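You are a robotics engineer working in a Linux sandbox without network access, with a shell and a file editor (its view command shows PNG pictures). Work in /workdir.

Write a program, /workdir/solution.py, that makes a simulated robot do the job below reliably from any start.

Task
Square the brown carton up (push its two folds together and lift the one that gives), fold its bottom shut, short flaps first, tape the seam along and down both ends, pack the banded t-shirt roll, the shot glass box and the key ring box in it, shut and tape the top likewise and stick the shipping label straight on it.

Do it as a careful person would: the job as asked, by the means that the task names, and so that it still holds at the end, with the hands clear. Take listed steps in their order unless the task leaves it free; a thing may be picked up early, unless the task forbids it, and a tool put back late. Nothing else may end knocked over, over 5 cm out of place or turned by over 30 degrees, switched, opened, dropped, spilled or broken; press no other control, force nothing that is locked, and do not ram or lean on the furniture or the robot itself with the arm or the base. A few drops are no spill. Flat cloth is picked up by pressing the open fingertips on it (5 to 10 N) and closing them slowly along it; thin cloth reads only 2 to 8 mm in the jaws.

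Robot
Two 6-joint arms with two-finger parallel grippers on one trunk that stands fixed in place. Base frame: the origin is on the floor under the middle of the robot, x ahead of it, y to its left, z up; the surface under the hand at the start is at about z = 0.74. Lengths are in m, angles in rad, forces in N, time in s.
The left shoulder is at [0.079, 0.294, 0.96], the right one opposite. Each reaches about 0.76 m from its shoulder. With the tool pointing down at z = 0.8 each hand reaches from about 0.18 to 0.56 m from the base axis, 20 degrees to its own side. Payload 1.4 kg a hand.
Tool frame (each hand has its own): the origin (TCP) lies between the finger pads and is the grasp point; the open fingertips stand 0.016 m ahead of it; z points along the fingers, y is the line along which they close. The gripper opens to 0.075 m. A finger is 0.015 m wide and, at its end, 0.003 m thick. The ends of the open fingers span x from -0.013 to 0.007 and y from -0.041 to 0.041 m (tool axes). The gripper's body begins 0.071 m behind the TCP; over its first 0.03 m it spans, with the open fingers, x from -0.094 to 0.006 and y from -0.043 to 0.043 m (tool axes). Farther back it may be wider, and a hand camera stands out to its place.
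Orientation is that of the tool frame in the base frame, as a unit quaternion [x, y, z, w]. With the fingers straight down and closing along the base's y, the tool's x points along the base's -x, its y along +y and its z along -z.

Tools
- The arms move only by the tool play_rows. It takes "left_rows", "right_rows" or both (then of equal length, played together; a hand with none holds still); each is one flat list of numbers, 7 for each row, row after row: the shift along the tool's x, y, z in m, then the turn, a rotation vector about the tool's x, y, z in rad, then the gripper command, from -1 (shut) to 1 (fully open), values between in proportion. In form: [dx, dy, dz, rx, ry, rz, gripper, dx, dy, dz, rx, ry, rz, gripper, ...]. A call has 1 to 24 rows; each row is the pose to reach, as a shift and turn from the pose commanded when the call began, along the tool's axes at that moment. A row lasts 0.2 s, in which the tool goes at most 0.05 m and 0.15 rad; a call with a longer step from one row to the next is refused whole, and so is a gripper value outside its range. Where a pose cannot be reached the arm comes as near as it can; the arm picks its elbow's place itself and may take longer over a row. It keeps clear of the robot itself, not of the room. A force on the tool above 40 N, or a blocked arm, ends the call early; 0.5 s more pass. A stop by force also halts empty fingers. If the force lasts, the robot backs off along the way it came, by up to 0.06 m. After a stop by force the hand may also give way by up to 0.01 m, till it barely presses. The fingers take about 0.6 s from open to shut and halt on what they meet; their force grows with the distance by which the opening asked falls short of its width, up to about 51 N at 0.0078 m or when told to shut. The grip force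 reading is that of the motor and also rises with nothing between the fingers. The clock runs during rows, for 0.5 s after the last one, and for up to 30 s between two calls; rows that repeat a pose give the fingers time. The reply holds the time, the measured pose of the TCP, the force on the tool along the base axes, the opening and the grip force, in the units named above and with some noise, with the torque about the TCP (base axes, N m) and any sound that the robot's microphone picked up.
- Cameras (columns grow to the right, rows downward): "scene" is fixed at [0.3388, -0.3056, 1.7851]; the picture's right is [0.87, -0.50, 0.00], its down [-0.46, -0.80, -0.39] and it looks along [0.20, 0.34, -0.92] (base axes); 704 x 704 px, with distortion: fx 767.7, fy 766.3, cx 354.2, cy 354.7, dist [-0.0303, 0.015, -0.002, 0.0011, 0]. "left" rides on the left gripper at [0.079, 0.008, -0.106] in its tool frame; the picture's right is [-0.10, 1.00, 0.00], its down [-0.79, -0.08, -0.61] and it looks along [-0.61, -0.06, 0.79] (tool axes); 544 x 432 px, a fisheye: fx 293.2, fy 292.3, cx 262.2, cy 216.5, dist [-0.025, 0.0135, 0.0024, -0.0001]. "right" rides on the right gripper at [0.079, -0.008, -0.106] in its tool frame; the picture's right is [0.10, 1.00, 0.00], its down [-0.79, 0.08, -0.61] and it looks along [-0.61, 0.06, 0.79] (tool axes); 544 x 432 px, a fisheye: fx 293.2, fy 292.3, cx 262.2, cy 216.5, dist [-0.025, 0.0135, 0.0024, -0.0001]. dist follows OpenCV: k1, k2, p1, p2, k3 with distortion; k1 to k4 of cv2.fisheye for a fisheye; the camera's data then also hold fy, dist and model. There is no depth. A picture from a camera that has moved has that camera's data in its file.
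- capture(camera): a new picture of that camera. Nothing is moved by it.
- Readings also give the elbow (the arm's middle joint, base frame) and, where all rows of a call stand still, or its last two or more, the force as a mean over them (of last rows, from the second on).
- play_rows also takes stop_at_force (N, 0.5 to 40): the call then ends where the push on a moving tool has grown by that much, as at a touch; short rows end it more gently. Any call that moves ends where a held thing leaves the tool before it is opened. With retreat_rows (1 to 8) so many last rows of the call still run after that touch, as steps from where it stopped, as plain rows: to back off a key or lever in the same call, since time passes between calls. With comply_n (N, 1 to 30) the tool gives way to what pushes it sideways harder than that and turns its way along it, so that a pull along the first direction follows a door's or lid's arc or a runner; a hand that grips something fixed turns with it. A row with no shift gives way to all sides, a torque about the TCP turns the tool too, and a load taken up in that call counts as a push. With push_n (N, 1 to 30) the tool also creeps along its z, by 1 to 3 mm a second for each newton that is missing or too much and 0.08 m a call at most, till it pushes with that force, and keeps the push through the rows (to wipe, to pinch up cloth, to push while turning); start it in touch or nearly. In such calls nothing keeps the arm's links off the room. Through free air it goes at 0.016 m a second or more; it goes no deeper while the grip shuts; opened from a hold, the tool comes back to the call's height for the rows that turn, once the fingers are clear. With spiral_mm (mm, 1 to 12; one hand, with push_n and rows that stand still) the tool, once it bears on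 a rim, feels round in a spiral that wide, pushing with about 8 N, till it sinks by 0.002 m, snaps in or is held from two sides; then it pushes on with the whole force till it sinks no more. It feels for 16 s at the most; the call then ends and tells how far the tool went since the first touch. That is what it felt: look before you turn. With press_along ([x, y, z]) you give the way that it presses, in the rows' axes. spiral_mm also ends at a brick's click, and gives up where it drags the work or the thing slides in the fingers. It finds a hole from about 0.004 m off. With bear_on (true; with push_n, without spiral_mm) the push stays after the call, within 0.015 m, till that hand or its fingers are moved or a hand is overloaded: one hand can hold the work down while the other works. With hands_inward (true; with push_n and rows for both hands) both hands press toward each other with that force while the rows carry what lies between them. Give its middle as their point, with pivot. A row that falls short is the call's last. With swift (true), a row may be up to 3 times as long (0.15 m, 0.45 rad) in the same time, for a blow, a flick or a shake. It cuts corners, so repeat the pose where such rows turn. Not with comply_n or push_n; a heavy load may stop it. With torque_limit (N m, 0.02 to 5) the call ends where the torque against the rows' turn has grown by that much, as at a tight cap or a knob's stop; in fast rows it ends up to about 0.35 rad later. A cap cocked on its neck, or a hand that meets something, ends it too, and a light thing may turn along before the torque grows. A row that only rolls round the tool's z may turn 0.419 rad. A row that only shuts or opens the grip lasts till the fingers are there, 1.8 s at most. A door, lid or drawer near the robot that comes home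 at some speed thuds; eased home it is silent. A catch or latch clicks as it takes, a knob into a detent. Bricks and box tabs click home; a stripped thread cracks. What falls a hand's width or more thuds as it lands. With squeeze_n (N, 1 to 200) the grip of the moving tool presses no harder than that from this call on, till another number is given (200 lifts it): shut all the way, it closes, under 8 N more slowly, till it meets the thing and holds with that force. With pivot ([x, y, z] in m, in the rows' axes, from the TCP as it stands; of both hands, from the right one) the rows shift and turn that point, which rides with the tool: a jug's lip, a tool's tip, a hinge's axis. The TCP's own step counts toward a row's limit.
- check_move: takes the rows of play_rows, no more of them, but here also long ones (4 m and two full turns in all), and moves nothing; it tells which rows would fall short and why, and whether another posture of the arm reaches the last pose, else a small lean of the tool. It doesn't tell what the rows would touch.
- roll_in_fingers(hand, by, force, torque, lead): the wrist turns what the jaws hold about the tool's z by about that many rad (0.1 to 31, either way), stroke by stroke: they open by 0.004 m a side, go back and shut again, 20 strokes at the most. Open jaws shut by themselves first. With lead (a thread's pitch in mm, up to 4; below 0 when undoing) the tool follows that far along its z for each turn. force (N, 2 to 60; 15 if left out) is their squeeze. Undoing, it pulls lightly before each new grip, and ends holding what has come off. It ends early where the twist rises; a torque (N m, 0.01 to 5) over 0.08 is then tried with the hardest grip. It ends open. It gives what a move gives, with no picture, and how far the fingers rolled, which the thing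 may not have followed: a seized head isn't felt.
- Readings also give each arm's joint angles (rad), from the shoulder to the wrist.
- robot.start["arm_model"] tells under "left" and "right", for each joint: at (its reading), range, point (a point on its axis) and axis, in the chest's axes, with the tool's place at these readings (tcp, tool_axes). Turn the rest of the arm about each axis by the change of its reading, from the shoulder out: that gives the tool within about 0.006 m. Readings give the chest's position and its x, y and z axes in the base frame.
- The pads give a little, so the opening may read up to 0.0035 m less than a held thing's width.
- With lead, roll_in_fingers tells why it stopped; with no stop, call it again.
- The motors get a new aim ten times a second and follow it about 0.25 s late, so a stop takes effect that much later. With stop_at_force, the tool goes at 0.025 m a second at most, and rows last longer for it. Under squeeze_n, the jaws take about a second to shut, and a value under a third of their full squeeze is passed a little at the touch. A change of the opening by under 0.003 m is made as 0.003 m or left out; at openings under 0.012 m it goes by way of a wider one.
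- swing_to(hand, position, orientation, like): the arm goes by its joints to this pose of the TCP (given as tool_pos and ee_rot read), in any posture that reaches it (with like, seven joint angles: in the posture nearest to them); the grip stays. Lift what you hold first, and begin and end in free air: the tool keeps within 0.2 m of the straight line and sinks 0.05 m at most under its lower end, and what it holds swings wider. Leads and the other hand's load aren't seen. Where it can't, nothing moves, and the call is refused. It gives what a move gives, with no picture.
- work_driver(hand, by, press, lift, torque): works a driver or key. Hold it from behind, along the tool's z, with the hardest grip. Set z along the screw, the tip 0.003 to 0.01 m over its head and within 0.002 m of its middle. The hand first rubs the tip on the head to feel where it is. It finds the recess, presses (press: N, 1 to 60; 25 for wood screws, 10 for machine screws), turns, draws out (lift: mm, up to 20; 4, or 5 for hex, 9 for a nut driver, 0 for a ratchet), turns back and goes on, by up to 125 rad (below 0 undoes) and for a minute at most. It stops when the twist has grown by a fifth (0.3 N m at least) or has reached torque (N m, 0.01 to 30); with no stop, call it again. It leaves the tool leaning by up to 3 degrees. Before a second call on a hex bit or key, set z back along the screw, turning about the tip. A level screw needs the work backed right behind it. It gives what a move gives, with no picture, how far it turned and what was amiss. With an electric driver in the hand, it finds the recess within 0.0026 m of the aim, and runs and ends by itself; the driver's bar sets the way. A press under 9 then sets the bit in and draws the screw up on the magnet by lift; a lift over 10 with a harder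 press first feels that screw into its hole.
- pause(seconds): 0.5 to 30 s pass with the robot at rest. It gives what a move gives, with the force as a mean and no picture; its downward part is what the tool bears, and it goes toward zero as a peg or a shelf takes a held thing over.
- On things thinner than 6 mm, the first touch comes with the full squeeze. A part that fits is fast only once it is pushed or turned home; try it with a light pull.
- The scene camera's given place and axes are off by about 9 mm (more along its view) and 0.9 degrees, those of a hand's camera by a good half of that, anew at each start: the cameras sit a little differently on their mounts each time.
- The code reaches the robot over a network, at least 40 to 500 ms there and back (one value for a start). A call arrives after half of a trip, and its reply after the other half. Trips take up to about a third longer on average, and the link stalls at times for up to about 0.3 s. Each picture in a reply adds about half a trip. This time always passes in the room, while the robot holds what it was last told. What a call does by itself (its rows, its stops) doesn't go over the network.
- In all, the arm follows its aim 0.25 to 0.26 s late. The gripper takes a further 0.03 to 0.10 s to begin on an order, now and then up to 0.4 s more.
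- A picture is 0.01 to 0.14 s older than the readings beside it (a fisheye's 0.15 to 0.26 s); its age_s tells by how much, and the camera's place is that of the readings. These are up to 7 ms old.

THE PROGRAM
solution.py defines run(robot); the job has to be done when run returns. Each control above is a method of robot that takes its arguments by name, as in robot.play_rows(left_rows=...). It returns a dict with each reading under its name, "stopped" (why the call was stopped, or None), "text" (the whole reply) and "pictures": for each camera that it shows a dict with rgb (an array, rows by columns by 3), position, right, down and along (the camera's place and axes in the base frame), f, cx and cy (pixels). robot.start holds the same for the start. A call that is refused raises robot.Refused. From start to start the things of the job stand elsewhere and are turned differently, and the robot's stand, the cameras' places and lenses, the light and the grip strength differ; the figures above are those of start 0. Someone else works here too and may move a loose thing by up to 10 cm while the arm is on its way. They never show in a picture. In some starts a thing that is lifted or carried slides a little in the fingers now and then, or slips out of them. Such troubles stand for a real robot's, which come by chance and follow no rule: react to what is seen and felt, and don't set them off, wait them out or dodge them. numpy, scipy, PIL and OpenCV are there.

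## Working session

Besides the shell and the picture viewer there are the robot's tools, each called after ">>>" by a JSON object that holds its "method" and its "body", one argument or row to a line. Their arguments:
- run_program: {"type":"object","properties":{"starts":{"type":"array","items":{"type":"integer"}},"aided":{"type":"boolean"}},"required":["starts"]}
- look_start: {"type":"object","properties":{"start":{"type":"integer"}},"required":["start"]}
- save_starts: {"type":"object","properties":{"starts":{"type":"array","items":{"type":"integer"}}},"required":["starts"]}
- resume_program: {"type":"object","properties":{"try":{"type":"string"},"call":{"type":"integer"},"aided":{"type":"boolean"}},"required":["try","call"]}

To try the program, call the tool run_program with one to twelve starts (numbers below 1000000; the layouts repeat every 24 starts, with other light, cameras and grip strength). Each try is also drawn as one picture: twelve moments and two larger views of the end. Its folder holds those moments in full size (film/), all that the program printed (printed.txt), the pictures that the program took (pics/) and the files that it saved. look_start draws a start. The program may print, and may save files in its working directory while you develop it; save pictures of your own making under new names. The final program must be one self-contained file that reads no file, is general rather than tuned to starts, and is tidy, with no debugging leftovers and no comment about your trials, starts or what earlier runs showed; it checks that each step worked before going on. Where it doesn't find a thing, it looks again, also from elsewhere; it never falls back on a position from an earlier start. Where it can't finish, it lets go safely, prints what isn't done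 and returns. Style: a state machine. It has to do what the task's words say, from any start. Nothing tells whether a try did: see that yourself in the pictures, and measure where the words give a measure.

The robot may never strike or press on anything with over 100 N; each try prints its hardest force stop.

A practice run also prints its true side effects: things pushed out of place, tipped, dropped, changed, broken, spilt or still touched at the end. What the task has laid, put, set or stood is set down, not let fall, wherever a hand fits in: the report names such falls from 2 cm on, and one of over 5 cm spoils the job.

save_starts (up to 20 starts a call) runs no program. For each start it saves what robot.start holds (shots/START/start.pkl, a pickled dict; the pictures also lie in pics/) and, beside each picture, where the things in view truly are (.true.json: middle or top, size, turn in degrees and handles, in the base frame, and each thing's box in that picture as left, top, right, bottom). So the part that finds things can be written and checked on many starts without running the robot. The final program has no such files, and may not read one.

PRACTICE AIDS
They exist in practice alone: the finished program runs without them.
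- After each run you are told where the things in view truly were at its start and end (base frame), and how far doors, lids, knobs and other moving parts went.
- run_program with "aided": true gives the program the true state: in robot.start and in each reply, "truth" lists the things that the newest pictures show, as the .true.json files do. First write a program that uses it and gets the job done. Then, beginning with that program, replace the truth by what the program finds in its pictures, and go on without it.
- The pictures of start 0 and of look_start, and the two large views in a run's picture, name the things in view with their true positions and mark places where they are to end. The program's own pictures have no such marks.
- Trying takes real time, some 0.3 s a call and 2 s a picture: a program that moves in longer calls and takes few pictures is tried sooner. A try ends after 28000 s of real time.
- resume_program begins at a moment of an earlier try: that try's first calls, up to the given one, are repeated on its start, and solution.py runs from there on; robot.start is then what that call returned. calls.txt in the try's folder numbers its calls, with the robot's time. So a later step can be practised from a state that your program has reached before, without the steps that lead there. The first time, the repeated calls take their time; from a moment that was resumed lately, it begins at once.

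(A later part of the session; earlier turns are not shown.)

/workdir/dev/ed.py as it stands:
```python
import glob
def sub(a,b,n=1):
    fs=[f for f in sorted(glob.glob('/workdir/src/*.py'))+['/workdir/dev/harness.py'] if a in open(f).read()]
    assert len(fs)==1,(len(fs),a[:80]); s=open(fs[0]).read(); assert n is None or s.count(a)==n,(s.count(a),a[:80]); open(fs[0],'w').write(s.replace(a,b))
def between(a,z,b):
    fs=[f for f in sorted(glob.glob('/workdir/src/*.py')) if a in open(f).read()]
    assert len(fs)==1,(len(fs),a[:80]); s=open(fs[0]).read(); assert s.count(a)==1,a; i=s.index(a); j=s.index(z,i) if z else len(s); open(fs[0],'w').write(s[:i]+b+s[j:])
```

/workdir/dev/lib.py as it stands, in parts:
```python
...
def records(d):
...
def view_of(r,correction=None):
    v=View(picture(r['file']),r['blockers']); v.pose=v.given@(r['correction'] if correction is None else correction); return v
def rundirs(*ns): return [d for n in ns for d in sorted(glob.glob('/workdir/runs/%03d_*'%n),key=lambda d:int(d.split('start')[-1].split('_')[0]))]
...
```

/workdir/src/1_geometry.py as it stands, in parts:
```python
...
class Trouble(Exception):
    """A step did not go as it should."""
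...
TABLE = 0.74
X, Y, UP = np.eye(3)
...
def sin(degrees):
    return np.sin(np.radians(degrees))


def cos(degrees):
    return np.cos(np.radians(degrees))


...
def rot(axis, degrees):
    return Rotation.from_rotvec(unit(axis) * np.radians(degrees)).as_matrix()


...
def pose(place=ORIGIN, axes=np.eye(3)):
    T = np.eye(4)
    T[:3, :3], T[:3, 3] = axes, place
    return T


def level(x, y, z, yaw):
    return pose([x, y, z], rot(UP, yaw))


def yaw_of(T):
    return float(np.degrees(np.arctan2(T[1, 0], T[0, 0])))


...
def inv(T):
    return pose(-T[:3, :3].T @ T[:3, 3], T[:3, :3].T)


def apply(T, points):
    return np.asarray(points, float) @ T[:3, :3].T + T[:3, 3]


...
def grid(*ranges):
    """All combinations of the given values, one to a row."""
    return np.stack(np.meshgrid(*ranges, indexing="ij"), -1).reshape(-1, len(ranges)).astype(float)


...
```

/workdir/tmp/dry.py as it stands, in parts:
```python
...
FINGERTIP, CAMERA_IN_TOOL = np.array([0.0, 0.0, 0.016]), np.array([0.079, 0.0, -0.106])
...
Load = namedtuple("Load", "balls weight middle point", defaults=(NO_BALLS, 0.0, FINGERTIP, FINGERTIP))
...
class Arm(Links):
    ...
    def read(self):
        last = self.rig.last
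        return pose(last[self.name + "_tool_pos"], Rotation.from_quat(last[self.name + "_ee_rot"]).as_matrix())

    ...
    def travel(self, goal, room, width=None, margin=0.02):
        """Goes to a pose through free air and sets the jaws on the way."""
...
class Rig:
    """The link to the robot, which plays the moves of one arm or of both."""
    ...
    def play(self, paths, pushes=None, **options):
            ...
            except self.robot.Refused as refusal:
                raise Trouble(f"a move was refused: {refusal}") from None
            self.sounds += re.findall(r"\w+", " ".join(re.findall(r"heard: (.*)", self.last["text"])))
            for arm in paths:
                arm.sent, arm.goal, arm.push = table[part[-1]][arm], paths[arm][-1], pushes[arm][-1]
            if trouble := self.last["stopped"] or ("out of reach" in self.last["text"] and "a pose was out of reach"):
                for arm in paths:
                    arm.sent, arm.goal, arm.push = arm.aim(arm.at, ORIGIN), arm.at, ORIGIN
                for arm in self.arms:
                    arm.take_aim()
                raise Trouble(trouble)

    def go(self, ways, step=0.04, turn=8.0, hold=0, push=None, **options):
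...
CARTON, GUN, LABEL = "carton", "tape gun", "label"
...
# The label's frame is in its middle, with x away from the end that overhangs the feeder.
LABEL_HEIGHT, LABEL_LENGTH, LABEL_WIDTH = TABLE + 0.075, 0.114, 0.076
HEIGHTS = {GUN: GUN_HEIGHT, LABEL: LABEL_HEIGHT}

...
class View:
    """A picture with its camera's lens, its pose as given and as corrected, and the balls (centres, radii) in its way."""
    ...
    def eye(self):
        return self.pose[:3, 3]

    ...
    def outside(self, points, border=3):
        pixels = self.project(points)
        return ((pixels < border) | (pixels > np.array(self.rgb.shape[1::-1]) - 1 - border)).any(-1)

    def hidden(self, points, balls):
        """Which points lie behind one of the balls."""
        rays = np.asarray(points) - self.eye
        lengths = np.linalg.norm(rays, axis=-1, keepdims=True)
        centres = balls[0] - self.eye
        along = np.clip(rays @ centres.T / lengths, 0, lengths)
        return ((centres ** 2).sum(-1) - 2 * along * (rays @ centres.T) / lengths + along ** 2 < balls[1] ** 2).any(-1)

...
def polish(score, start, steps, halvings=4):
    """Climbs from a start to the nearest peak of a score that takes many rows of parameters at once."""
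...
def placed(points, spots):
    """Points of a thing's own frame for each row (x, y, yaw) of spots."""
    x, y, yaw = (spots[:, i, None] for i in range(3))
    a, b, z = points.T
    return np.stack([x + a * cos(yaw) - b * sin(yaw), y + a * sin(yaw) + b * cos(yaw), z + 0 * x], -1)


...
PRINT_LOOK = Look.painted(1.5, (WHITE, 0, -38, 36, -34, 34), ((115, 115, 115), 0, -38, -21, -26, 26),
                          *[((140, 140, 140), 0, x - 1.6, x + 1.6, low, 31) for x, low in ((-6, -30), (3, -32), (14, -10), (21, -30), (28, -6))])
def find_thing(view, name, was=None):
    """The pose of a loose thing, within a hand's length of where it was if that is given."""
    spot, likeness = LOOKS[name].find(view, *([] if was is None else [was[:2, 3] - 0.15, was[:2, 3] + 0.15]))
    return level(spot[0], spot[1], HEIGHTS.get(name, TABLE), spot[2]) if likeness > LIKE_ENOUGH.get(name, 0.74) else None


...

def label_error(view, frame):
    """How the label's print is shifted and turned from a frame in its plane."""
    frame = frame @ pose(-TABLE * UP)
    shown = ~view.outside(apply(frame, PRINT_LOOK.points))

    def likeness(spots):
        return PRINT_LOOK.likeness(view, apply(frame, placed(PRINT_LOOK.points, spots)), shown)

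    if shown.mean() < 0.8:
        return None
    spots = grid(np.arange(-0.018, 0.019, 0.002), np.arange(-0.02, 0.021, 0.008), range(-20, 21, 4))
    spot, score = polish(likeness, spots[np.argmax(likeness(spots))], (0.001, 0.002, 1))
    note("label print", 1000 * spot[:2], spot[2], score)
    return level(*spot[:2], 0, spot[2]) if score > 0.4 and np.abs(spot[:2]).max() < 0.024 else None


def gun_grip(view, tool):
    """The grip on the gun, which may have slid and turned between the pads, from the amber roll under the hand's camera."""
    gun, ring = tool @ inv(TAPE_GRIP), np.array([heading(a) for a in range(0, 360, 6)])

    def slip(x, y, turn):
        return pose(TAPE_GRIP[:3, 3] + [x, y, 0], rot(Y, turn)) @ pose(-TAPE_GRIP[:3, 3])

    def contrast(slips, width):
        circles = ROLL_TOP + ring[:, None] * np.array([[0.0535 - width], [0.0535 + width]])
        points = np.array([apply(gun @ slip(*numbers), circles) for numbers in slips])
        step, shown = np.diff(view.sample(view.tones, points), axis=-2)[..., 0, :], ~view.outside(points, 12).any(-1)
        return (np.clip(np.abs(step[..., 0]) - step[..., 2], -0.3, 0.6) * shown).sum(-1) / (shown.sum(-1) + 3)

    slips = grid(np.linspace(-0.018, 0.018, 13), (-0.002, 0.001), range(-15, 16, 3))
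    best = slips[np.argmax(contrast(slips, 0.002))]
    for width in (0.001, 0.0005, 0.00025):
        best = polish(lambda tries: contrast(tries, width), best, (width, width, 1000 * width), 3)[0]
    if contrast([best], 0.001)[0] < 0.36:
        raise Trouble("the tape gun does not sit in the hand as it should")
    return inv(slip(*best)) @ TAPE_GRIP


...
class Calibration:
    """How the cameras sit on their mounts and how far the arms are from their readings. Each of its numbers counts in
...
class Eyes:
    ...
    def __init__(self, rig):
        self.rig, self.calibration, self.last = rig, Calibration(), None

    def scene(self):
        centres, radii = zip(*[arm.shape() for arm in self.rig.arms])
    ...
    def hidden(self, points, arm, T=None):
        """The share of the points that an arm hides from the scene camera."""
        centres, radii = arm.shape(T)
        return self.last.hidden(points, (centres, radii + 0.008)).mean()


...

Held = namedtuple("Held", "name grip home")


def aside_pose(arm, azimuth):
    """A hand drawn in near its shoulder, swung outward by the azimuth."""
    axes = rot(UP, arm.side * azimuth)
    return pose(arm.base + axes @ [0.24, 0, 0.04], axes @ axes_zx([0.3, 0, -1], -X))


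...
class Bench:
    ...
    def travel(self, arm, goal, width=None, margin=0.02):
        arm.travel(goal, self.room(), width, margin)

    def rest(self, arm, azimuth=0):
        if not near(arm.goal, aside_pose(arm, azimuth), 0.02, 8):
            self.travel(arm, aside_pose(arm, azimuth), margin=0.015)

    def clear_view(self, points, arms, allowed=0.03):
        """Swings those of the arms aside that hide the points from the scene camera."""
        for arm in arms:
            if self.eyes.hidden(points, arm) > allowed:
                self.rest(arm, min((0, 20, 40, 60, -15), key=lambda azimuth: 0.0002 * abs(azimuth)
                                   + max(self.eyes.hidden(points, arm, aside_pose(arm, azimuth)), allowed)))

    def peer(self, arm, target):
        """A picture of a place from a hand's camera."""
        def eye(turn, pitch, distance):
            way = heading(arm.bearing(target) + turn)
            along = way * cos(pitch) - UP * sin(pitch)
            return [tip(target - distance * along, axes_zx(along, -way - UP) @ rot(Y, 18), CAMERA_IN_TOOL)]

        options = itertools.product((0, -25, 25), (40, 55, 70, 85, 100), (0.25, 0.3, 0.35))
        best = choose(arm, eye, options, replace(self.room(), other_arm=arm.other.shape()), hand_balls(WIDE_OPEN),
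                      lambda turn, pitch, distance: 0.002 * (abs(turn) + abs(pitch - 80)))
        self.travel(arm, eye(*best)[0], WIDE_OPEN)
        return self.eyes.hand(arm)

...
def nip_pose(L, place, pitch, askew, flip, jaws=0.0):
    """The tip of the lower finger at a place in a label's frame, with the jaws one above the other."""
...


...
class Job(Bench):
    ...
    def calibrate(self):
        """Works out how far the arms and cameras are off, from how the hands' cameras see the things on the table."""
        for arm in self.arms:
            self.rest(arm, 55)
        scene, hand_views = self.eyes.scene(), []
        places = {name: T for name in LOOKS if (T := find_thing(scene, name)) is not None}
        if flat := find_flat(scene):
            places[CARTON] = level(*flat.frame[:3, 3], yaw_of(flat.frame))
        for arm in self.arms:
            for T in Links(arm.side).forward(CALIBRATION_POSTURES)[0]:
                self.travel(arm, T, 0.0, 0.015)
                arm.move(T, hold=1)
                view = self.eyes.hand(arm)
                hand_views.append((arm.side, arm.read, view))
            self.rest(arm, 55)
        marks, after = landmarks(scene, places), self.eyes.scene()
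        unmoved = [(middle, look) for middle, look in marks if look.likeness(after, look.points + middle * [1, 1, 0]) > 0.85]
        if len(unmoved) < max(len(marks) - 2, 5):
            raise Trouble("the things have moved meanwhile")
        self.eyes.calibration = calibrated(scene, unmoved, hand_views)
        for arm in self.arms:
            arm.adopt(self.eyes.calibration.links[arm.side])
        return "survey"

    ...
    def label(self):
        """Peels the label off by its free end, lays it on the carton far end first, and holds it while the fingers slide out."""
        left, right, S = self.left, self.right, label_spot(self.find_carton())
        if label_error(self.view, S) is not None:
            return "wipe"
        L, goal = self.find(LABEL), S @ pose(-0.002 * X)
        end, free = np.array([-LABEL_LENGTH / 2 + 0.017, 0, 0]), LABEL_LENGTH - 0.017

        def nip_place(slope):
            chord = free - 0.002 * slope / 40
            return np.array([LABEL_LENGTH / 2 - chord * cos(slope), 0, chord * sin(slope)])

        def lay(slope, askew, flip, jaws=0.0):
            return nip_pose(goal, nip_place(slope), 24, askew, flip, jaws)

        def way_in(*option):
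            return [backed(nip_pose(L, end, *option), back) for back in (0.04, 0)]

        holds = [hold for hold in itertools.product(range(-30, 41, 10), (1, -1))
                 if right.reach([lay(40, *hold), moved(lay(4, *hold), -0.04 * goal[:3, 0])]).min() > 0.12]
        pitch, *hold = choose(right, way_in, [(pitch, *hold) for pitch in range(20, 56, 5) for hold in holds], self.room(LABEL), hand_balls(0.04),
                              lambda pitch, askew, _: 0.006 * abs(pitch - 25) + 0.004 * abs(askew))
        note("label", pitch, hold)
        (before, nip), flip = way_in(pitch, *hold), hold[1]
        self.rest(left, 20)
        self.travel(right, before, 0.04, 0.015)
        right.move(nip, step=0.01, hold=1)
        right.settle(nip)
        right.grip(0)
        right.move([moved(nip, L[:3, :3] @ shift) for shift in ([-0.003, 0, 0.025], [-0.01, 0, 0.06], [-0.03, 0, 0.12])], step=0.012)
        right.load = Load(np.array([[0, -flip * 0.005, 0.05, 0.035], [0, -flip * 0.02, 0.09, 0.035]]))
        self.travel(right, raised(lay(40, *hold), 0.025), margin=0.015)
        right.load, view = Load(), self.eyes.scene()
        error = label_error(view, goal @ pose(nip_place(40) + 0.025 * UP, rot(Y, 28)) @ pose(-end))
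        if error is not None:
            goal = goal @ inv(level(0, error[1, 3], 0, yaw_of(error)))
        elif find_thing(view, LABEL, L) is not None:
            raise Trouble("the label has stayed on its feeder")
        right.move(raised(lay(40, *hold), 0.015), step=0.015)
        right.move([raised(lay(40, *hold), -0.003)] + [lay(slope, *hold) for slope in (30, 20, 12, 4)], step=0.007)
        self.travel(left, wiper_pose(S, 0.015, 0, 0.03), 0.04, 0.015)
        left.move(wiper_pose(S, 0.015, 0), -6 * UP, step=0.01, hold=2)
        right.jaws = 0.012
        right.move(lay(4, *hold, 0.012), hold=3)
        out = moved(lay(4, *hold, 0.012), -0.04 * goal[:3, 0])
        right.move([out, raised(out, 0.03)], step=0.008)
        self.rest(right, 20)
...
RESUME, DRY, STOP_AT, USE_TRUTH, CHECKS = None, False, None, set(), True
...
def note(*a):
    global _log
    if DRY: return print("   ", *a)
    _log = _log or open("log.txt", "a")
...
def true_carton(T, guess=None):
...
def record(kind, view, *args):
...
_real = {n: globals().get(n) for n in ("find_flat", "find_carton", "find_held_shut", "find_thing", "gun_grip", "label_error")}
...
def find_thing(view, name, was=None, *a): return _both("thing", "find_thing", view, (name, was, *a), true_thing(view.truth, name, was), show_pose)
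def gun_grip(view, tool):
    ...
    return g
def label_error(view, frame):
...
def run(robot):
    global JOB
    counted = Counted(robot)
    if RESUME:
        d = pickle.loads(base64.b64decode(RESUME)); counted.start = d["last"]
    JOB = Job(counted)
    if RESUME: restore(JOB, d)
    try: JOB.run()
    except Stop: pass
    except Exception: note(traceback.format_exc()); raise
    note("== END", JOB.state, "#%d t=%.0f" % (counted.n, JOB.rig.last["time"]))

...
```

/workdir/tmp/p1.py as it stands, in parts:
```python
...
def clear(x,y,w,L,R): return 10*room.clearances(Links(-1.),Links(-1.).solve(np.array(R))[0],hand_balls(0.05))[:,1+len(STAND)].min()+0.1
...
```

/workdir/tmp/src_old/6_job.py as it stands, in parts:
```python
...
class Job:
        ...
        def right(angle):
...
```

```bash
cd /workdir; cat > tmp/e.py <<'EOF'
exec(open('/workdir/dev/ed.py').read())
# --- side cameras
sub('''Held = namedtuple("Held", "name grip home")
''','''Held = namedtuple("Held", "name grip home")
WHOLE_TABLE = grid(np.linspace(0.22, 0.72, 11), np.linspace(-0.42, 0.52, 19), [TABLE + 0.02])
''')
between('''    def clear_view(self, points''','''    def peer(self''','''    def swing_out(self, arm, points=WHOLE_TABLE, liked=55, allowed=0.0):
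        """Rests an arm where it hides the least of the points from the scene camera."""
        def cost(azimuth):
            return max(self.eyes.hidden(points, arm, aside_pose(arm, azimuth)), allowed) + 0.0002 * abs(azimuth - liked)

        self.rest(arm, min((a for a in (-15, 0, 20, 40, 55, 70, 85, 100, 115) if a > liked - 20), key=cost))

    def clear_view(self, points, arms, allowed=0.03):
        for arm in arms:
            if self.eyes.hidden(points, arm) > allowed:
                self.swing_out(arm, points, 0, allowed)

''')
sub('''            for arm in arms:
                self.rest(arm, 60)
''','''            for arm in arms:
                self.swing_out(arm, points)
''')
sub('''        for arm in self.arms:
            self.rest(arm, 55)
        scene, hand_views''','''        for arm in self.arms:
            self.swing_out(arm)
        scene, hand_views''')
sub('''                hand_views.append((arm.side, arm.read, view))
            self.rest(arm, 55)
''','''                hand_views.append((arm.side, arm.read, view))
            self.swing_out(arm)
''')
sub('''        for arm in self.arms:
            self.rest(arm, 55)
        table, view = grid(np.linspace(0.22, 0.72, 11), np.linspace(-0.42, 0.52, 19), [TABLE + 0.02]), self.eyes.scene()
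''','''        for arm in self.arms:
            self.swing_out(arm)
        table, view = WHOLE_TABLE, self.eyes.scene()
''')
sub('''Calibration(), None

    def scene''','''Calibration(), View(rig.last["pictures"]["scene"])

    def scene''')
# --- label
between('''def label_error(view, frame):
    """How''','''def gun_grip(view''','''def label_error(view, frame, droops=(0,)):
    """How the label's print is shifted and turned from a frame. While it hangs it droops from its nip by about one of the angles."""
    def points(rows):
        x, y, _ = np.moveaxis(placed(PRINT_LOOK.points, rows) - LABEL_NIP, -1, 0)
        return apply(frame, LABEL_NIP + np.stack([x * cos(rows[:, 3:]), y, -x * sin(rows[:, 3:])], -1))

    def likeness(rows):
        return PRINT_LOOK.likeness(view, points(rows), shown)

    shown = ~view.outside(points(np.array([[0, 0, 0, np.mean(droops)]]))[0])
    if shown.mean() < 0.8:
        return None
    starts = []
    for droop in droops:
        rows = grid(np.arange(-0.018, 0.019, 0.002), np.arange(-0.02, 0.021, 0.008), range(-20, 21, 4), [droop])
        starts.append(polish(likeness, rows[np.argmax(likeness(rows))], (0.001, 0.002, 1, 2 * (droop > 0))))
    (x, y, turn, droop), score = max(starts, key=lambda start: start[1])
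    note("label print", 1000 * x, 1000 * y, turn, droop, score)
    return level(x, y, 0, turn) if score > 0.6 and max(abs(x), abs(y)) < 0.024 else None


''')
sub('''LABEL_HEIGHT, LABEL_LENGTH, LABEL_WIDTH = TABLE + 0.075, 0.114, 0.076
''','''LABEL_HEIGHT, LABEL_LENGTH, LABEL_NIP = TABLE + 0.075, 0.114, np.array([-0.04, 0, 0])
''')
sub('''        end, free = np.array([-LABEL_LENGTH / 2 + 0.017, 0, 0]), LABEL_LENGTH - 0.017

        def nip_place(slope):
            chord = free - 0.002''','''
        def nip_place(slope):
            chord = LABEL_LENGTH / 2 - LABEL_NIP[0] - 0.002''')
sub("nip_pose(L, end, *option)","nip_pose(L, LABEL_NIP, *option)")
sub('''        right.load, view = Load(), self.eyes.scene()
        error = label_error(view, goal @ pose(nip_place(40) + 0.025 * UP, rot(Y, 28)) @ pose(-end))
        if error is not None:
            goal = goal @ inv(level(0, error[1, 3], 0, yaw_of(error)))
        elif find_thing(view, LABEL, L) is not None:
            raise Trouble("the label has stayed on its feeder")
''','''        right.load, view = Load(), self.eyes.scene()
        error = label_error(view, goal @ pose(nip_place(40) + 0.025 * UP - LABEL_NIP), (22, 30, 38))
        if error is None and find_thing(view, LABEL, L) is not None:
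            raise Trouble("the label has stayed on its feeder")
        if error is not None and (abs(yaw_of(error)) > 2.5 or abs(error[1, 3]) > 0.005):
            goal = goal @ inv(level(0, error[1, 3], 0, yaw_of(error)))
''')
sub('''        self.rest(left, 20)
        self.travel(right, before, 0.04, 0.015)
''','''        self.swing_out(left, apply(goal, grid([-0.06, 0, 0.06], [-0.04, 0, 0.04], [0.03, 0.08])), 20)
        self.travel(right, before, 0.04, 0.015)
''')
sub('''def label_error(view, frame):
    record("label_error", view, frame)
    return (None if JOB.state == "label" else np.eye(4)) if DRY else _real["label_error"](view, frame)''','''def label_error(view, frame, *a):
    record("label_error", view, frame, *a)
    return (None if JOB.state == "label" else np.eye(4)) if DRY else _real["label_error"](view, frame, *a)''')
sub('''counted.start = d["last"]''','''counted.start = dict(d["last"], pictures={"scene": dict(d["cam"], rgb=np.zeros(d["cam"]["shape"]))})''')
EOF
python3 tmp/e.py; grep -n "LABEL_WIDTH" src/* dev/*.py; sed -i 's/self.rest(arm,55)/self.swing_out(arm)/g' dev/dryrun; sed -n 1,139p src/1_geometry.py | grep -n "def \|^[A-Z]"
```

```text
3:The file reads from the bottom up: `Job` is the state machine, `Eyes` finds things in pictures, `Rig` moves the
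25:TABLE = 0.74
26:X, Y, UP = np.eye(3)
27:ORIGIN = np.zeros(3)
30:def sin(degrees):
34:def cos(degrees):
38:def unit(v):
43:def heading(degrees):
47:def rot(axis, degrees):
51:def axes_zx(z, x):
58:def axes_zy(z, y):
64:def pose(place=ORIGIN, axes=np.eye(3)):
70:def level(x, y, z, yaw):
74:def yaw_of(T):
78:def wrapped(degrees, period=360):
82:def moved(T, shift):
86:def raised(T, height):
90:def backed(T, distance):
95:def inv(T):
99:def apply(T, points):
103:def apart(A, B):
108:def near(A, B, distance, angle):
113:def blend(A, B, t):
118:def grid(*ranges):
123:def box(T, low, high):
129:def box_distance(points, shape):
135:def box_points(shape, count=2):
```

```bash
cd /workdir; cat > tmp/t.py <<'EOF'
exec(open('/workdir/dev/lib.py').read())
out=[]
def note(*a): out.append(a)
for d in rundirs(103,107):
    try: R=records(d)
    except Exception as e: continue
    L=[r for r in R if r['kind']=='label_error']
    s=d.split('/')[-1]
    for i,r in enumerate(L):
        v=view_of(r); F=r['args'][0]; out.clear(); t0=time.time()
        hang=F[2,2]<0.95
        if hang: e=label_error(v,F@pose(LABEL_NIP)@pose(axes=rot(Y,-28))@pose(-LABEL_NIP),(22,30,38))
        else: e=label_error(v,F)
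        s+=' | %s %s'%('H' if hang else r['state'][:3], ' '.join('%.1f'%x for x in out[0][1:5])+' %.2f'%out[0][5] if out else None) if hang or r['state']!='label' else ' | pre %.2f'%out[0][5] if out else ' | -'
    print(s)
print(time.time()-t0)
EOF
python3 tmp/t.py
```

```text
103_start1 | pre 0.12 | H 4.0 1.5 0.6 31.1 0.87 | ins 0.7 -1.0 0.2 0.0 0.82
103_start2
103_start5 | pre 0.14 | H 13.4 3.3 0.8 34.6 0.86 | ins 5.7 1.2 1.2 0.0 0.81
103_start7 | pre 0.12 | H 2.7 -3.4 0.4 33.1 0.56 | ins -0.0 2.1 0.0 0.0 0.78
103_start14 | pre 0.11 | H 2.6 2.9 0.7 33.5 0.81 | ins 0.3 -2.1 1.3 0.0 0.81
103_start15 | pre 0.08 | H 28.7 -19.1 8.9 43.4 0.33 | ins 0.1 1.5 0.3 0.0 0.75
103_start16 | pre 0.10 | H 3.8 -0.1 0.9 33.0 0.83 | ins -0.4 0.5 0.7 0.0 0.79
103_start18
103_start19 | pre 0.11 | H 5.7 -2.0 0.8 31.1 0.80 | ins -2.3 3.4 -0.6 0.0 0.78
103_start20 | pre 0.03 | H 4.2 -4.0 1.4 34.2 0.86 | ins 2.8 3.5 -0.2 0.0 0.82
103_start21 | pre 0.11 | H 6.8 -2.5 0.7 36.5 0.84 | ins -1.3 4.5 0.2 0.0 0.78
103_start23
107_start2 | pre 0.11 | H 7.3 -2.0 -0.1 32.1 0.83 | ins -1.4 -0.2 -0.6 0.0 0.81
107_start5 | pre 0.14 | H 12.4 3.4 0.4 35.6 0.86 | ins 6.8 -1.0 0.5 0.0 0.81
107_start18 | pre 0.11 | H 5.4 2.4 -0.5 33.9 0.86 | ins -0.4 0.1 1.3 0.0 0.80
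107_start21
107_start23 | pre 0.15 | H 1.6 1.9 -0.8 37.1 0.52 | ins 1.7 -1.8 -5.0 0.0 0.83
107_start205 | pre 0.08 | H -0.5 0.1 1.1 28.0 0.86 | ins -0.0 3.0 -0.5 0.0 0.79
107_start210
107_start218 | pre 0.04 | H 15.1 5.6 -1.2 34.8 0.80 | ins -0.6 0.1 8.9 0.0 0.80
107_start220 | pre 0.09 | H 0.5 -1.2 -20.6 41.0 0.46 | ins 2.1 -2.9 -7.5 0.0 0.79
107_start247
107_start251
107_start256
0.6061077117919922
```

```bash
cd /workdir/runs/107_start256; ls ck_*; awk '$1>="#366" && $1<="#392" && length($1)==4' moves.txt | cut -c1-170; sed -n '/== close #36/,/== close #4[0-9]/p' log.txt | head -30 | cut -c1-200
```

```text
ck_0000_calibrate.pkl
ck_0054_survey.pkl
ck_0061_park.pkl
ck_0073_park.pkl
ck_0084_park.pkl
ck_0103_park.pkl
ck_0103_place_flat.pkl
ck_0113_prise.pkl
ck_0126_square_up.pkl
ck_0137_stand_up.pkl
ck_0149_fetch_gun.pkl
ck_0174_close.pkl
ck_0177_fold_short.pkl
ck_0205_latch.pkl
ck_0226_shut_long.pkl
ck_0259_tape.pkl
ck_0306_turn_over.pkl
ck_0319_pack.pkl
ck_0334_pack.pkl
ck_0349_pack.pkl
ck_0365_close.pkl
ck_0365_pack.pkl
ck_0369_fold_short.pkl
ck_0408_close.pkl
ck_0410_fold_short.pkl
ck_0448_close.pkl
ck_0450_fold_short.pkl
ck_0488_close.pkl
ck_0490_fold_short.pkl
#366 close 1861 l 10 at [ 170  506 1006] F [ 0 -1 -1] q [-1.05 -0.24  0.    1.94  1.18  1.56 -0.  ] gap 0.0658
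#367 close 1861 r 11 at [ 307 -300 1001] F [2 1 1] q [ 0.   -0.23  0.    1.93  1.12  1.59  0.09] gap 0.0612
#370 fold_short 1922 l 21 at [432  85 943] F [ 2 -1  1] q [ 0.5   0.48  0.    1.38  1.03  1.34 -0.89] gap 0.0497
#371 fold_short 1922 l 3 at [439  70 904] F [0 1 1] q [ 0.53  0.55  0.    1.43  0.9   1.34 -0.88] gap 0.0497
#372 fold_short 1922 l 5 at [437  71 903] F [2 0 3] q [ 0.52  0.55  0.    1.43  0.91  1.33 -0.87] gap 0.0031
#373 fold_short 1922 l 16 at [383 154 902] F [0 0 0] q [0.44 0.25 0.   1.87 0.73 1.65 0.11] gap 0.0026
#374 fold_short 1922 l 2 at [385 162 903] F [ 2 -1 -1] q [0.42 0.24 0.   1.87 0.73 1.65 0.1 ] gap 0.0026
#375 fold_short 1922 l 10 at [379 123 914] F [-3  8 15] q [0.82 0.61 0.   1.51 1.15 2.47 0.46] gap 0.0242
#376 fold_short 1922 l 6 at [383 128 908] F [ 0 -1  8] q [0.66 0.35 0.   1.76 0.82 2.04 0.26] gap 0.0099
#377 fold_short 1922 l 5 at [381 134 900] F [ 0 -2  2] q [0.66 0.37 0.   1.77 0.82 2.06 0.25] gap 0.0398
#378 fold_short 1922 l 2 at [358 125 935] F [-2  2 -2] q [0.72 0.32 0.   1.69 1.   2.08 0.31] gap 0.0398
#379 fold_short 1922 l 12 at [ 238  453 1006] F [ 2 -1  0] q [-0.68 -0.24  0.    1.94  1.17  1.57  0.01] gap 0.0398
#381 fold_short 1922 l 18 at [298 -72 946] F [ 2 -3  1] q [0.98 0.79 0.   0.85 1.44 1.72 0.68] gap 0.0497
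#382 fold_short 1922 l 3 at [304 -73 904] F [ 4 -6  2] q [0.97 0.79 0.   1.02 1.26 1.72 0.68] gap 0.0497
#383 fold_short 1922 l 5 at [304 -71 904] F [ 0 -1  2] q [0.97 0.79 0.   1.02 1.27 1.72 0.68] gap 0.0026
#384 fold_short 1922 l 4 at [307 -46 904] F [-4  3 -1] q [0.93 0.68 0.   1.21 1.17 1.7  0.62] gap 0.0026
#385 fold_short 1922 l 2 at [309 -38 904] F [ 3 -7  1] q [0.92 0.65 0.   1.25 1.15 1.7  0.59] gap 0.0026
#386 fold_short 1922 l 10 at [326  -9 923] F [-6 -4 18] q [0.5  0.36 0.   1.96 0.3  0.73 0.5 ] gap 0.0251 STRAIN [-32  68  49 -10  38 -60] 52
#387 fold_short 1922 l 6 at [322 -14 909] F [-1  0  6] q [0.68 0.38 0.   1.73 0.68 1.24 0.48] gap 0.0112
#388 fold_short 1922 l 5 at [319 -10 901] F [-1  0  1] q [0.68 0.4  0.   1.74 0.68 1.23 0.48] gap 0.0403
#389 fold_short 1922 l 2 at [314  13 938] F [-1 -1 -2] q [0.64 0.31 0.   1.71 0.83 1.22 0.43] gap 0.0403
#390 fold_short 1922 l 15 at [ 239  454 1007] F [2 1 0] q [-0.69 -0.23  0.    1.93  1.18  1.56  0.01] gap 0.0403
#392 fold_short 1924 l 7 at [ 292  299 1007] F [0 1 0] q [ 0.   -0.23  0.    1.93  1.18  1.56  0.  ] gap 0.0403
== close #365 t=732
  #368 scene find_carton c [0.339 0.042 0.793] yaw 7.7 up 1.00 shear -1 flaps [ 5. 11. -2. -0.] | off [-1.5  1.1  1. ] 0.6 shear -1 flaps [ 0. -1. -2. -1.] (2.3s)
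  #369 scene find_carton c [0.339 0.042 0.793] yaw 7.7 up 1.00 shear -1 flaps [ 5. 11. -2. -0.] | off [-1.4  1.1  1. ] 0.6 shear -1 flaps [-0. -0. -2. -1.] (2.2s)
== fold_short #369 t=737
fold left 0 [  0.015 -20.     -1.   ]
  #380 scene find_carton c [0.364 0.028 0.793] yaw 74.1 up 1.00 shear 0 flaps [ 6.  9. -4. -0.] | off [-2.9  3.9  1. ] 0.6 shear 1 flaps [-19.  -2.  -4.  -1.] (2.5s)
fold left 2 [-0.03 10.    1.  ]
  #391 scene find_carton c [0.38  0.077 0.793] yaw 73.4 up 1.00 shear 0 flaps [ 5.  9. -2.  0.] | off [-3.2  3.7  1. ] 0.5 shear 1 flaps [ 4.  0. -3.  0.] (2.4s)
fold right 3 [ 0. 30.  1.]
  #402 scene find_carton c [0.369 0.067 0.793] yaw 72.9 up 1.00 shear 0 flaps [ 6.  9. -3.  1.] | off [-3.3  4.4  1. ] 0.3 shear 1 flaps [ 5.  0. -4. -1.] (2.5s)
** TROUBLE fold_short #402 a short flap's crease has not given ['fold_short:1927']
== close #408 t=819
```

```bash
cd /workdir/runs/107_start21; ls ck_* | tr '\n' ' '; grep turn_over moves.txt | cut -c1-170; sed -n '/== turn_over/,/== pack #3[6-9]/p' log.txt | head -20 | cut -c1-200
```

```text
ck_0000_calibrate.pkl ck_0054_survey.pkl ck_0061_park.pkl ck_0063_park.pkl ck_0074_park.pkl ck_0085_park.pkl ck_0085_place_flat.pkl ck_0146_prise.pkl ck_0159_square_up.pkl ck_0169_stand_up.pkl ck_0180_fetch_gun.pkl ck_0206_close.pkl ck_0208_fold_short.pkl ck_0235_latch.pkl ck_0256_shut_long.pkl ck_0285_tape.pkl ck_0330_turn_over.pkl ck_0342_pack.pkl ck_0356_pack.pkl ck_0369_pack.pkl ck_0403_pack.pkl ck_0436_pack.pkl ck_0469_pack.pkl #332 turn_over 2069 l 13 at [380 128 831] F [0 0 2] q [ 0.24  0.25  0.    2.61 -0.58  0.86 -0.65] gap 0.0597
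#333 turn_over 2069 r 11 at [470 -99 834] F [-5  0  1] q [ 0.16  0.93  0.    1.32  0.78  0.59 -0.06] gap 0.0
#334 turn_over 2070 l 3 at [387 102 828] F [-2  3  3] q [ 0.32  0.3   0.    2.55 -0.6   0.92 -0.59] gap 0.0597
#334 turn_over 2070 r 3 at [458 -72 829] F [10 -1 -2] q [0.23 0.9  0.   1.41 0.64 0.59 0.05] gap 0.0
#335 turn_over 2071 l 7 at [389  99 831] F [-6 12  0] q [ 0.33  0.3   0.    2.55 -0.61  0.91 -0.59] gap 0.0597 STRAIN [  32  -11  -42 -148  -78    2] 58
#335 turn_over 2071 r 7 at [457 -68 833] F [  3 -10  -2] q [0.24 0.9  0.   1.41 0.64 0.58 0.06] gap 0.0 STRAIN [  61   -1   13   30 -118   30] 53
#336 turn_over 2072 l 20 at [358  60 980] F [-5 12  0] q [ 0.27  0.08  0.    2.55 -0.92  0.54  0.33] gap 0.0597
#336 turn_over 2072 r 20 at [ 405 -116  983] F [  6 -12  -2] q [0.14 0.4  0.   1.6  0.92 0.59 0.07] gap 0.0 STRAIN [  51  -15    9   36 -123   40] 48
#337 turn_over 2072 l 19 at [362 102 993] F [-1 10 -3] q [ 0.08  0.3   0.    2.5  -1.    0.3   1.8 ] gap 0.0597
#337 turn_over 2072 r 19 at [ 394  -78 1002] F [  5 -12   1] q [0.24 0.15 0.   1.9  0.44 0.71 0.57] gap 0.0 STRAIN [  54   -5    8  -18 -107   37] 46
#338 turn_over 2072 l 19 at [351 129 855] F [-1 14  1] q [ 0.02  0.46  0.    2.46 -0.09  0.55  1.78] gap 0.0597
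#338 turn_over 2072 r 19 at [371 -52 851] F [  6 -16   1] q [ 0.34  0.4   0.    2.32 -0.36  0.78  0.73] gap 0.0 STRAIN [  58    7   -3  -43 -100   35] 47
#340 turn_over 2075 l 5 at [353 132 847] F [1 2 0] q [ 0.02  0.46  0.    2.46 -0.08  0.59  1.78] gap 0.0597
#340 turn_over 2075 r 5 at [366 -55 844] F [-1 -1 -3] q [ 0.34  0.41  0.    2.33 -0.33  0.78  0.72] gap 0.0
#341 turn_over 2076 l 2 at [347 160 846] F [-2 -3  2] q [-0.08  0.47  0.    2.42  0.12  0.58  1.59] gap 0.0597
#341 turn_over 2076 r 2 at [366 -80 841] F [ 1  2 -1] q [ 0.26  0.4   0.    2.33 -0.26  0.73  0.63] gap 0.0
== turn_over #330 t=758
  #331 scene find_carton c [0.428 0.015 0.865] yaw 23.5 up 1.00 shear 1 flaps [90. 90. 90. 90.] | off [-2.3 -0.  -1.2] -0.1 shear 0 flaps [ 0. -0.  0. -0.] (6.9s)
  check rolled #339 c [0.378 0.038 0.85 ] yaw 94.9 up 0.00 shear 1 flaps [90. 90. 90. 90.] 
  #342 scene find_carton c [0.36  0.029 0.793] yaw 6.2 up 1.00 shear 2 flaps [89. -9. 90. 91.] | off [-18.8 -11.1 -25.4] -86.3 shear 1 flaps [89. -9. 90. 91.] (11.4s)
== pack #342 t=802
  #344 scene find_thing t-shirt roll [0.3   0.324 0.74 ] yaw -117.6 | off [-3.8  0.1  0. ] 0.4 (0.2s)
  #345 scene find_carton c [0.359 0.029 0.793] yaw 6.0 up 1.00 shear 2 flaps [90. -9. 90. 91.] | off [-19.4 -11.  -25.4] -85.1 shear 1 flaps [90. -9. 90. 91.] (2.7s)
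  #348 left still_there t-shirt roll 0.89 [ 1.4  0.3 -0.4]
low [-0.    -0.001  0.004]
== pack #356 t=851
  #357 scene find_thing shot glass box [ 0.28  -0.322  0.74 ] yaw 15.0 | off [-1.2 -2.6  0. ] 1.0 (0.3s)
  #359 scene find_carton c [ 0.436 -0.122  0.793] yaw 12.4 up 1.00 shear -0 flaps [ 90.  90.  90. -10.] | off [-18.3  -3.5 -25.4] 86.7 shear 1 flaps [ 90.  90.  90. -10.] (10.7s)
  #361 right still_there shot glass box 0.82 [-0.6  2.1  0. ]
   >> #367 the right forearm leant on something, up to 5 N
low [0.021 0.004 0.014]
   >> #368 the right forearm leant on something, up to 5 N
== pack #369 t=891
```

```bash
cd /workdir/runs/107_start256; sed -n '/== turn_over/,/== close #365/p' log.txt | cut -c1-200; grep -E "^#3(1[0-9]|2[0-9]|3[0-9]|4[0-9]|5[0-9]|6[0-4]) " moves.txt | cut -c1-150 | grep -v "q \[xx" | awk '{print $1,$2,$4,$5,$7,$8,$9,$10,$11,$12,$13,$14,$15}' | cut -c1-80 | head -60
```

```text
== turn_over #306 t=603
  #307 scene find_carton c [0.425 0.006 0.865] yaw 26.0 up 1.00 shear 1 flaps [90. 90. 90. 90.] | off [-3.2 -0.8 -1. ] 0.7 shear 1 flaps [ 0.  0.  0. -0.] (0.1s)
  check rolled #315 c [0.339 0.041 0.792] yaw 8.6 up 1.00 shear -0 flaps [ 0. 30. -0.  1.] 
  #319 scene find_carton c [0.34  0.038 0.793] yaw 7.4 up 1.00 shear -1 flaps [ 6. 13. -3. -1.] | off [-0.9  0.5  0.7] 0.3 shear -1 flaps [ 6.  1. -3. -1.] (2.3s)
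== pack #319 t=634
  #321 scene find_thing t-shirt roll [0.3  0.32 0.74] yaw 0.4 | off [-4.8  0.7  0. ] 0.4 (0.2s)
  #323 scene find_carton c [0.34  0.038 0.793] yaw 7.3 up 1.00 shear -1 flaps [ 5. 14. -2. -1.] | off [-1.4  0.9  0.7] 0.2 shear -1 flaps [ 5.  2. -2. -2.] (2.5s)
  #326 left still_there t-shirt roll 0.91 [3.3 1.4 0. ]
low [ 0.005 -0.003  0.007]
== pack #334 t=668
  #336 scene find_thing shot glass box [ 0.278 -0.316  0.74 ] yaw 179.7 | off [-2.  -0.1  0. ] 0.7 (0.3s)
  #338 scene find_carton c [0.339 0.036 0.793] yaw 8.0 up 1.00 shear -1 flaps [ 4. 12. -2. -0.] | off [-2.   0.8  0.9] 0.4 shear -1 flaps [-1. -2. -2. -1.] (2.4s)
  #341 right still_there shot glass box 0.86 [ 0.2 -3.   0. ]
low [0.004 0.    0.004]
== pack #349 t=699
  #352 scene find_thing key ring box [ 0.299 -0.416  0.74 ] yaw -179.7 | off [-2.   1.9  0. ] 0.3 (0.4s)
  #354 scene find_carton c [0.339 0.036 0.793] yaw 8.0 up 1.00 shear -1 flaps [ 4. 11. -2. -0.] | off [-1.9  0.9  0.9] 0.4 shear -1 flaps [-0. -0. -2. -1.] (2.3s)
  #357 right still_there key ring box 0.92 [ 0.1 -4.4 -0.3]
low [-0.    -0.003  0.005]
== pack #365 t=732
== close #365 t=732
#310 turn_over l 3 [382 91 827] F [-2 2 1] q [
#310 turn_over r 3 [460 -82 828] F [ 4 -1 -1] q
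#311 turn_over l 7 [384 88 829] F [-6 11 -1] q [
#311 turn_over r 7 [458 -78 829] F [ 2 -9 -1] q
#312 turn_over l 20 [358 58 978] F [-3 11 -3] q [
#312 turn_over r 20 [ 404 -118 982] F [ 2 -10 -2]
#313 turn_over l 19 [358 100 993] F [-7 11 1] q [
#313 turn_over r 19 [ 396 -79 1000] F [ 6 -11 1]
#314 turn_over l 19 [353 117 888] F [-3 7 6] q [
#314 turn_over r 19 [367 -47 853] F [ 1 -9 2] q
#316 turn_over l 5 [354 124 882] F [0 3 8] q [
#316 turn_over r 5 [369 -49 851] F [-2 -1 1] q [
#317 turn_over l 2 [349 156 851] F [-2 -3 2] q [-0.07
#317 turn_over r 2 [365 -79 842] F [ 1 1 -1] q
#318 turn_over l 15 [ 237 452 1005] F [ 1 0 -1]
#320 pack l 7 [ 292 300 1007] F [-1 0 0] q
#322 pack l 10 [ 171 507 1008] F [ 0 -2 -2]
#324 pack r 10 [ 305 -299 999] F [ 0 0 -1]
#325 pack l 11 [299 316 832] F [-2 1 0] q [-0.06
#327 pack l 4 [293 318 768] F [ 0 -1 1] q
#328 pack l 5 [292 319 766] F [1 1 0] q [-0.06
#329 pack l 3 [290 319 824] F [-1 1 -3] q [-0.07
#330 pack l 11 [341 38 974] F [ 0 2 -2] q
#331 pack l 13 [336 5 808] F [-2 1 1] q [0.59
#332 pack l 5 [339 -2 783] F [0 2 1] q [0.61
#333 pack l 5 [340 -2 783] F [0 0 2] q [0.61
#334 pack l 12 [339 36 967] F [-1 2 -1] q [0.63
#335 pack l 14 [ 237 455 1008] F [2 1 0] q
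#337 pack l 4 [ 172 507 1008] F [0 0 0] q
#339 pack l 10 [ 291 301 1005] F [2 0 1] q
#340 pack r 6 [ 281 -315 839] F [3 0 1] q
#342 pack r 4 [ 271 -316 774] F [1 1 1] q
#343 pack r 5 [ 270 -317 774] F [0 0 0] q
#344 pack r 3 [ 267 -316 831] F [ 3 -1 -3]
#345 pack r 13 [340 33 967] F [ 2 2 -1] q
#346 pack r 13 [327 58 808] F [-4 -4 -1] q [0.8
#347 pack r 4 [329 63 786] F [-5 -5 2] q [0.81
#348 pack r 5 [329 64 785] F [2 1 1] q [0.81
#349 pack r 12 [337 39 969] F [5 7 2] q [0.8
#350 pack l 7 [ 236 453 1005] F [ 0 -1 -1]
#351 pack r 11 [ 306 -300 1002] F [1 1 0] q
#353 pack l 4 [ 172 507 1005] F [2 0 1] q
#355 pack l 10 [ 292 301 1007] F [ 1 1 -1]
#356 pack r 7 [ 299 -415 831] F [1 0 1] q
#358 pack r 4 [ 293 -416 768] F [1 0 2] q
#359 pack r 5 [ 292 -416 767] F [ 0 -1 0]
#360 pack r 3 [ 290 -414 825] F [ 2 -2 -3]
#361 pack r 16 [343 36 972] F [3 2 0] q [0.79
#362 pack r 12 [327 57 824] F [-8 -5 0] q [0.82
#363 pack r 2 [325 60 824] F [2 2 2] q [0.83
#364 pack r 5 [326 60 823] F [0 0 2] q [0.83
```

```bash
cd /workdir; cat > tmp/t.py <<'EOF'
exec(open('/workdir/dev/lib.py').read())
for d in rundirs(86,87,103,107):
    try: R=records(d)
    except Exception as e: continue
    s=d.split('/')[-1]; seen=set()
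    for r in R:
        if r['kind']!='find_carton': continue
        key=(r['state'],r['done'])
        if key in (('stand_up',0),('stand_up',1),('close',1),('turn_over',2),('pack',2),('close',3)):
            c=true_carton(r['T'],r['args'][0])
            if c is None: continue
            if key==('turn_over',2): 
                s+=' T'+str(np.round(c.under if min(c.flaps)>70 else c.flaps).astype(int)).replace('  ',' ')
            elif key not in seen and key[0]=='close' or key[0]=='pack': s+=' %s'%key[0][0]+str(np.round(c.flaps)[[1,3]].astype(int)).replace('  ',' ')
            seen.add(key)
    print(s)
EOF
python3 tmp/t.py
```

```text
086_start0 c[ 0 -2] T[0 0 0 0] T[0 2 0 1] p[2 1] c[0 1]
086_start3 c[-3 -1] T[0 0 0 0] T[0 2 0 1] p[1 1] p[1 1] p[1 1] c[0 1]
086_start5 c[ 2 -4]
086_start7 c[ 5 -4] T[0 0 0 0] T[0 2 0 1] p[1 1] p[2 0] p[2 1] c[0 1]
086_start8 c[ 4 -1] T[0 0 0 0] T[0 2 0 0] p[1 0] p[1 1] p[1 0] c[0 0]
086_start9 c[ 3 -3] T[0 0 0 0] T[0 2 0 1] p[1 1] p[1 1] p[1 1] c[0 1]
087_start1 c[ 0 -2]
087_start2 c[ 0 -2]
087_start4 c[ 0 -2] T[0 0 0 0] T[0 2 0 1] p[4 1] p[1 1] p[1 1] c[0 1]
087_start6 c[ 0 -2] T[0 1 0 0] T[0 2 0 1] p[1 1] p[2 1] p[2 4] p[2 1] c[0 1]
087_start10 c[ 0 -3] T[0 0 0 0] T[0 2 0 1] p[1 1] p[1 1] p[1 1] c[0 1]
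087_start11 c[ 0 -2] T[0 0 0 0] T[0 2 0 1] p[1 1] p[2 1] p[1 1] p[1 1] c[0 1]
087_start12 c[ 0 -3] T[0 0 0 0] T[0 2 0 1] p[3 1] p[2 1] p[2 1] c[-1 1]
087_start13 c[ 0 -2] T[0 0 0 0] T[0 2 0 1] p[1 1] p[2 0] p[1 0] p[1 1] c[0 1]
087_start17 c[ 0 -2]
087_start22 c[ 0 -2] T[0 0 0 0] T[0 2 1 1] p[3 1] p[2 1] p[2 2] c[-1 1]
087_start24 c[ 0 -2] T[0 0 0 0] T[0 2 0 1] p[1 1] p[1 1] p[1 1] c[0 1]
087_start27 c[ 0 -2] T[0 0 0 0] T[0 2 0 1] p[3 1] p[2 1] p[1 1] c[0 1]
103_start1 c[ 0 -2] T[0 0 0 0] T[0 2 0 0] p[1 0] p[1 0] p[1 0] c[0 0]
103_start2 c[ 0 -1]
103_start5 c[ 0 -4] T[0 0 0 0] T[0 2 0 1] p[2 1] p[2 1] p[1 3] p[1 2] c[0 1]
103_start7 c[ 0 -4] T[0 0 0 0] T[0 1 0 1] p[1 1] p[1 1] p[1 1] c[0 1]
103_start14 c[ 0 -2] T[0 0 0 0] T[0 2 0 1] p[1 1] p[2 0] p[2 1] c[0 1]
103_start15 c[-1 -2] T[0 0 0 0] T[0 0 0 1] p[3 1] p[3 1] p[1 1] c[3 1]
103_start16 c[0 5] T[0 0 0 0] T[0 2 0 0] p[1 0] p[1 1] p[1 0] c[0 0]
103_start18 c[ 0 -2]
103_start19 c[ 0 -2] T[0 1 0 0] T[0 2 0 1] p[2 1] p[2 2] p[2 1] c[1 1]
103_start20 c[ 0 -2] T[0 1 0 0] T[0 2 0 0] p[1 0] p[1 0] p[1 0] c[0 0]
103_start21 c[ 0 -2] T[0 0 0 0] T[0 1 0 1] p[1 1] p[1 1] p[1 1] c[0 1]
103_start23
107_start2 c[ 0 -2] T[0 0 0 0] T[0 2 0 1] p[1 1] p[1 2] p[1 1] c[0 1]
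107_start5 c[ 0 -4] T[0 0 0 0] T[0 2 0 1] p[2 1] p[1 3] p[1 2] c[0 1]
107_start18 c[ 0 -2] T[0 0 0 0] T[0 1 0 1] p[1 1] p[1 0] c[-1 1]
107_start21 c[ 0 -1] T[0 0 0 0] T[ 1 0 90 1] p[90 90] p[0 1] p[ 0 -1] p[ 0 -1] p[ 0 -1] p[ 0 -1] p[ 0 -1] p[ 0 -1] p[ 0 -1] p[ 0 -1] p[ 0 -1] p[ 0 -1] p[ 0 -1] p[ 0 -1] p[ 0 -1] p[ 0 -1] p[ 0 -1] p[ 0 -1] p[ 0 -1] p[ 0 -1] p[ 0 -1] p[ 0 -1] p[ 0 -1] p[ 0 -1] p[ 0 -1] p[ 0 -1] p[ 0 -1] p[ 0 -1] p[ 0 -1] p[ 0 -1] p[ 0 -1] p[ 0 -1] p[ 0 -1] p[ 0 -1] p[ 0 -1] p[ 0 -1] p[ 0 -1] p[ 0 -1] p[ 0 -1] p[ 0 -1] p[ 0 -1] p[ 0 -1]
107_start23 c[ 0 -1] T[0 1 0 0] T[0 2 0 1] p[0 1] p[1 1] p[1 1] c[0 1]
107_start205 c[ 0 -1] T[0 0 0 0] T[0 2 0 1] p[2 1] p[2 1] p[2 1] c[0 1]
107_start210
107_start218 c[ 0 -1] T[0 0 0 0] T[0 2 0 1] p[2 3] p[1 1] p[1 2] c[0 2]
107_start220 c[ 0 -2] T[0 0 0 0] T[0 2 0 1] p[2 1] p[2 1] p[2 1] c[0 1]
107_start247
107_start251
107_start256 c[ 0 -3] T[0 0 0 0] T[ 0 12 0 1] p[12 1] p[14 1] p[12 1] c[11 1]
```

```bash
cd /workdir; cat > x/roll1.py <<'EOF'
STOP_AT="pack"
_p3=Rig.play
def _p4(self,paths,pushes=None,**o):
    n=len(next(iter(paths.values())))
    if JOB.state!="turn_over" or n<40: return _p3(self,paths,pushes,**o)
    for part in np.array_split(np.arange(n),9):
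        _p3(self,{a:[p[k] for k in part] for a,p in paths.items()},{a:[p[k] for k in part] for a,p in pushes.items()},**o)
        view=JOB.eyes.scene(); c=true_carton(view.truth,JOB.carton)
        if c is not None:
            F=c.frame; note("roll #%d"%view.n,F[:3,3],"z",F[:3,2],"x",F[:3,0],np.round(c.flaps),np.round(c.under),[(1000*apply(inv(F)@a.at,FINGERTIP)).round() for a in JOB.arms])
Rig.play=_p4
EOF
dev/build 107:21:330 x/roll1.py
```

```text
resume 107_start21 call 330 ck_0330_turn_over.pkl
```

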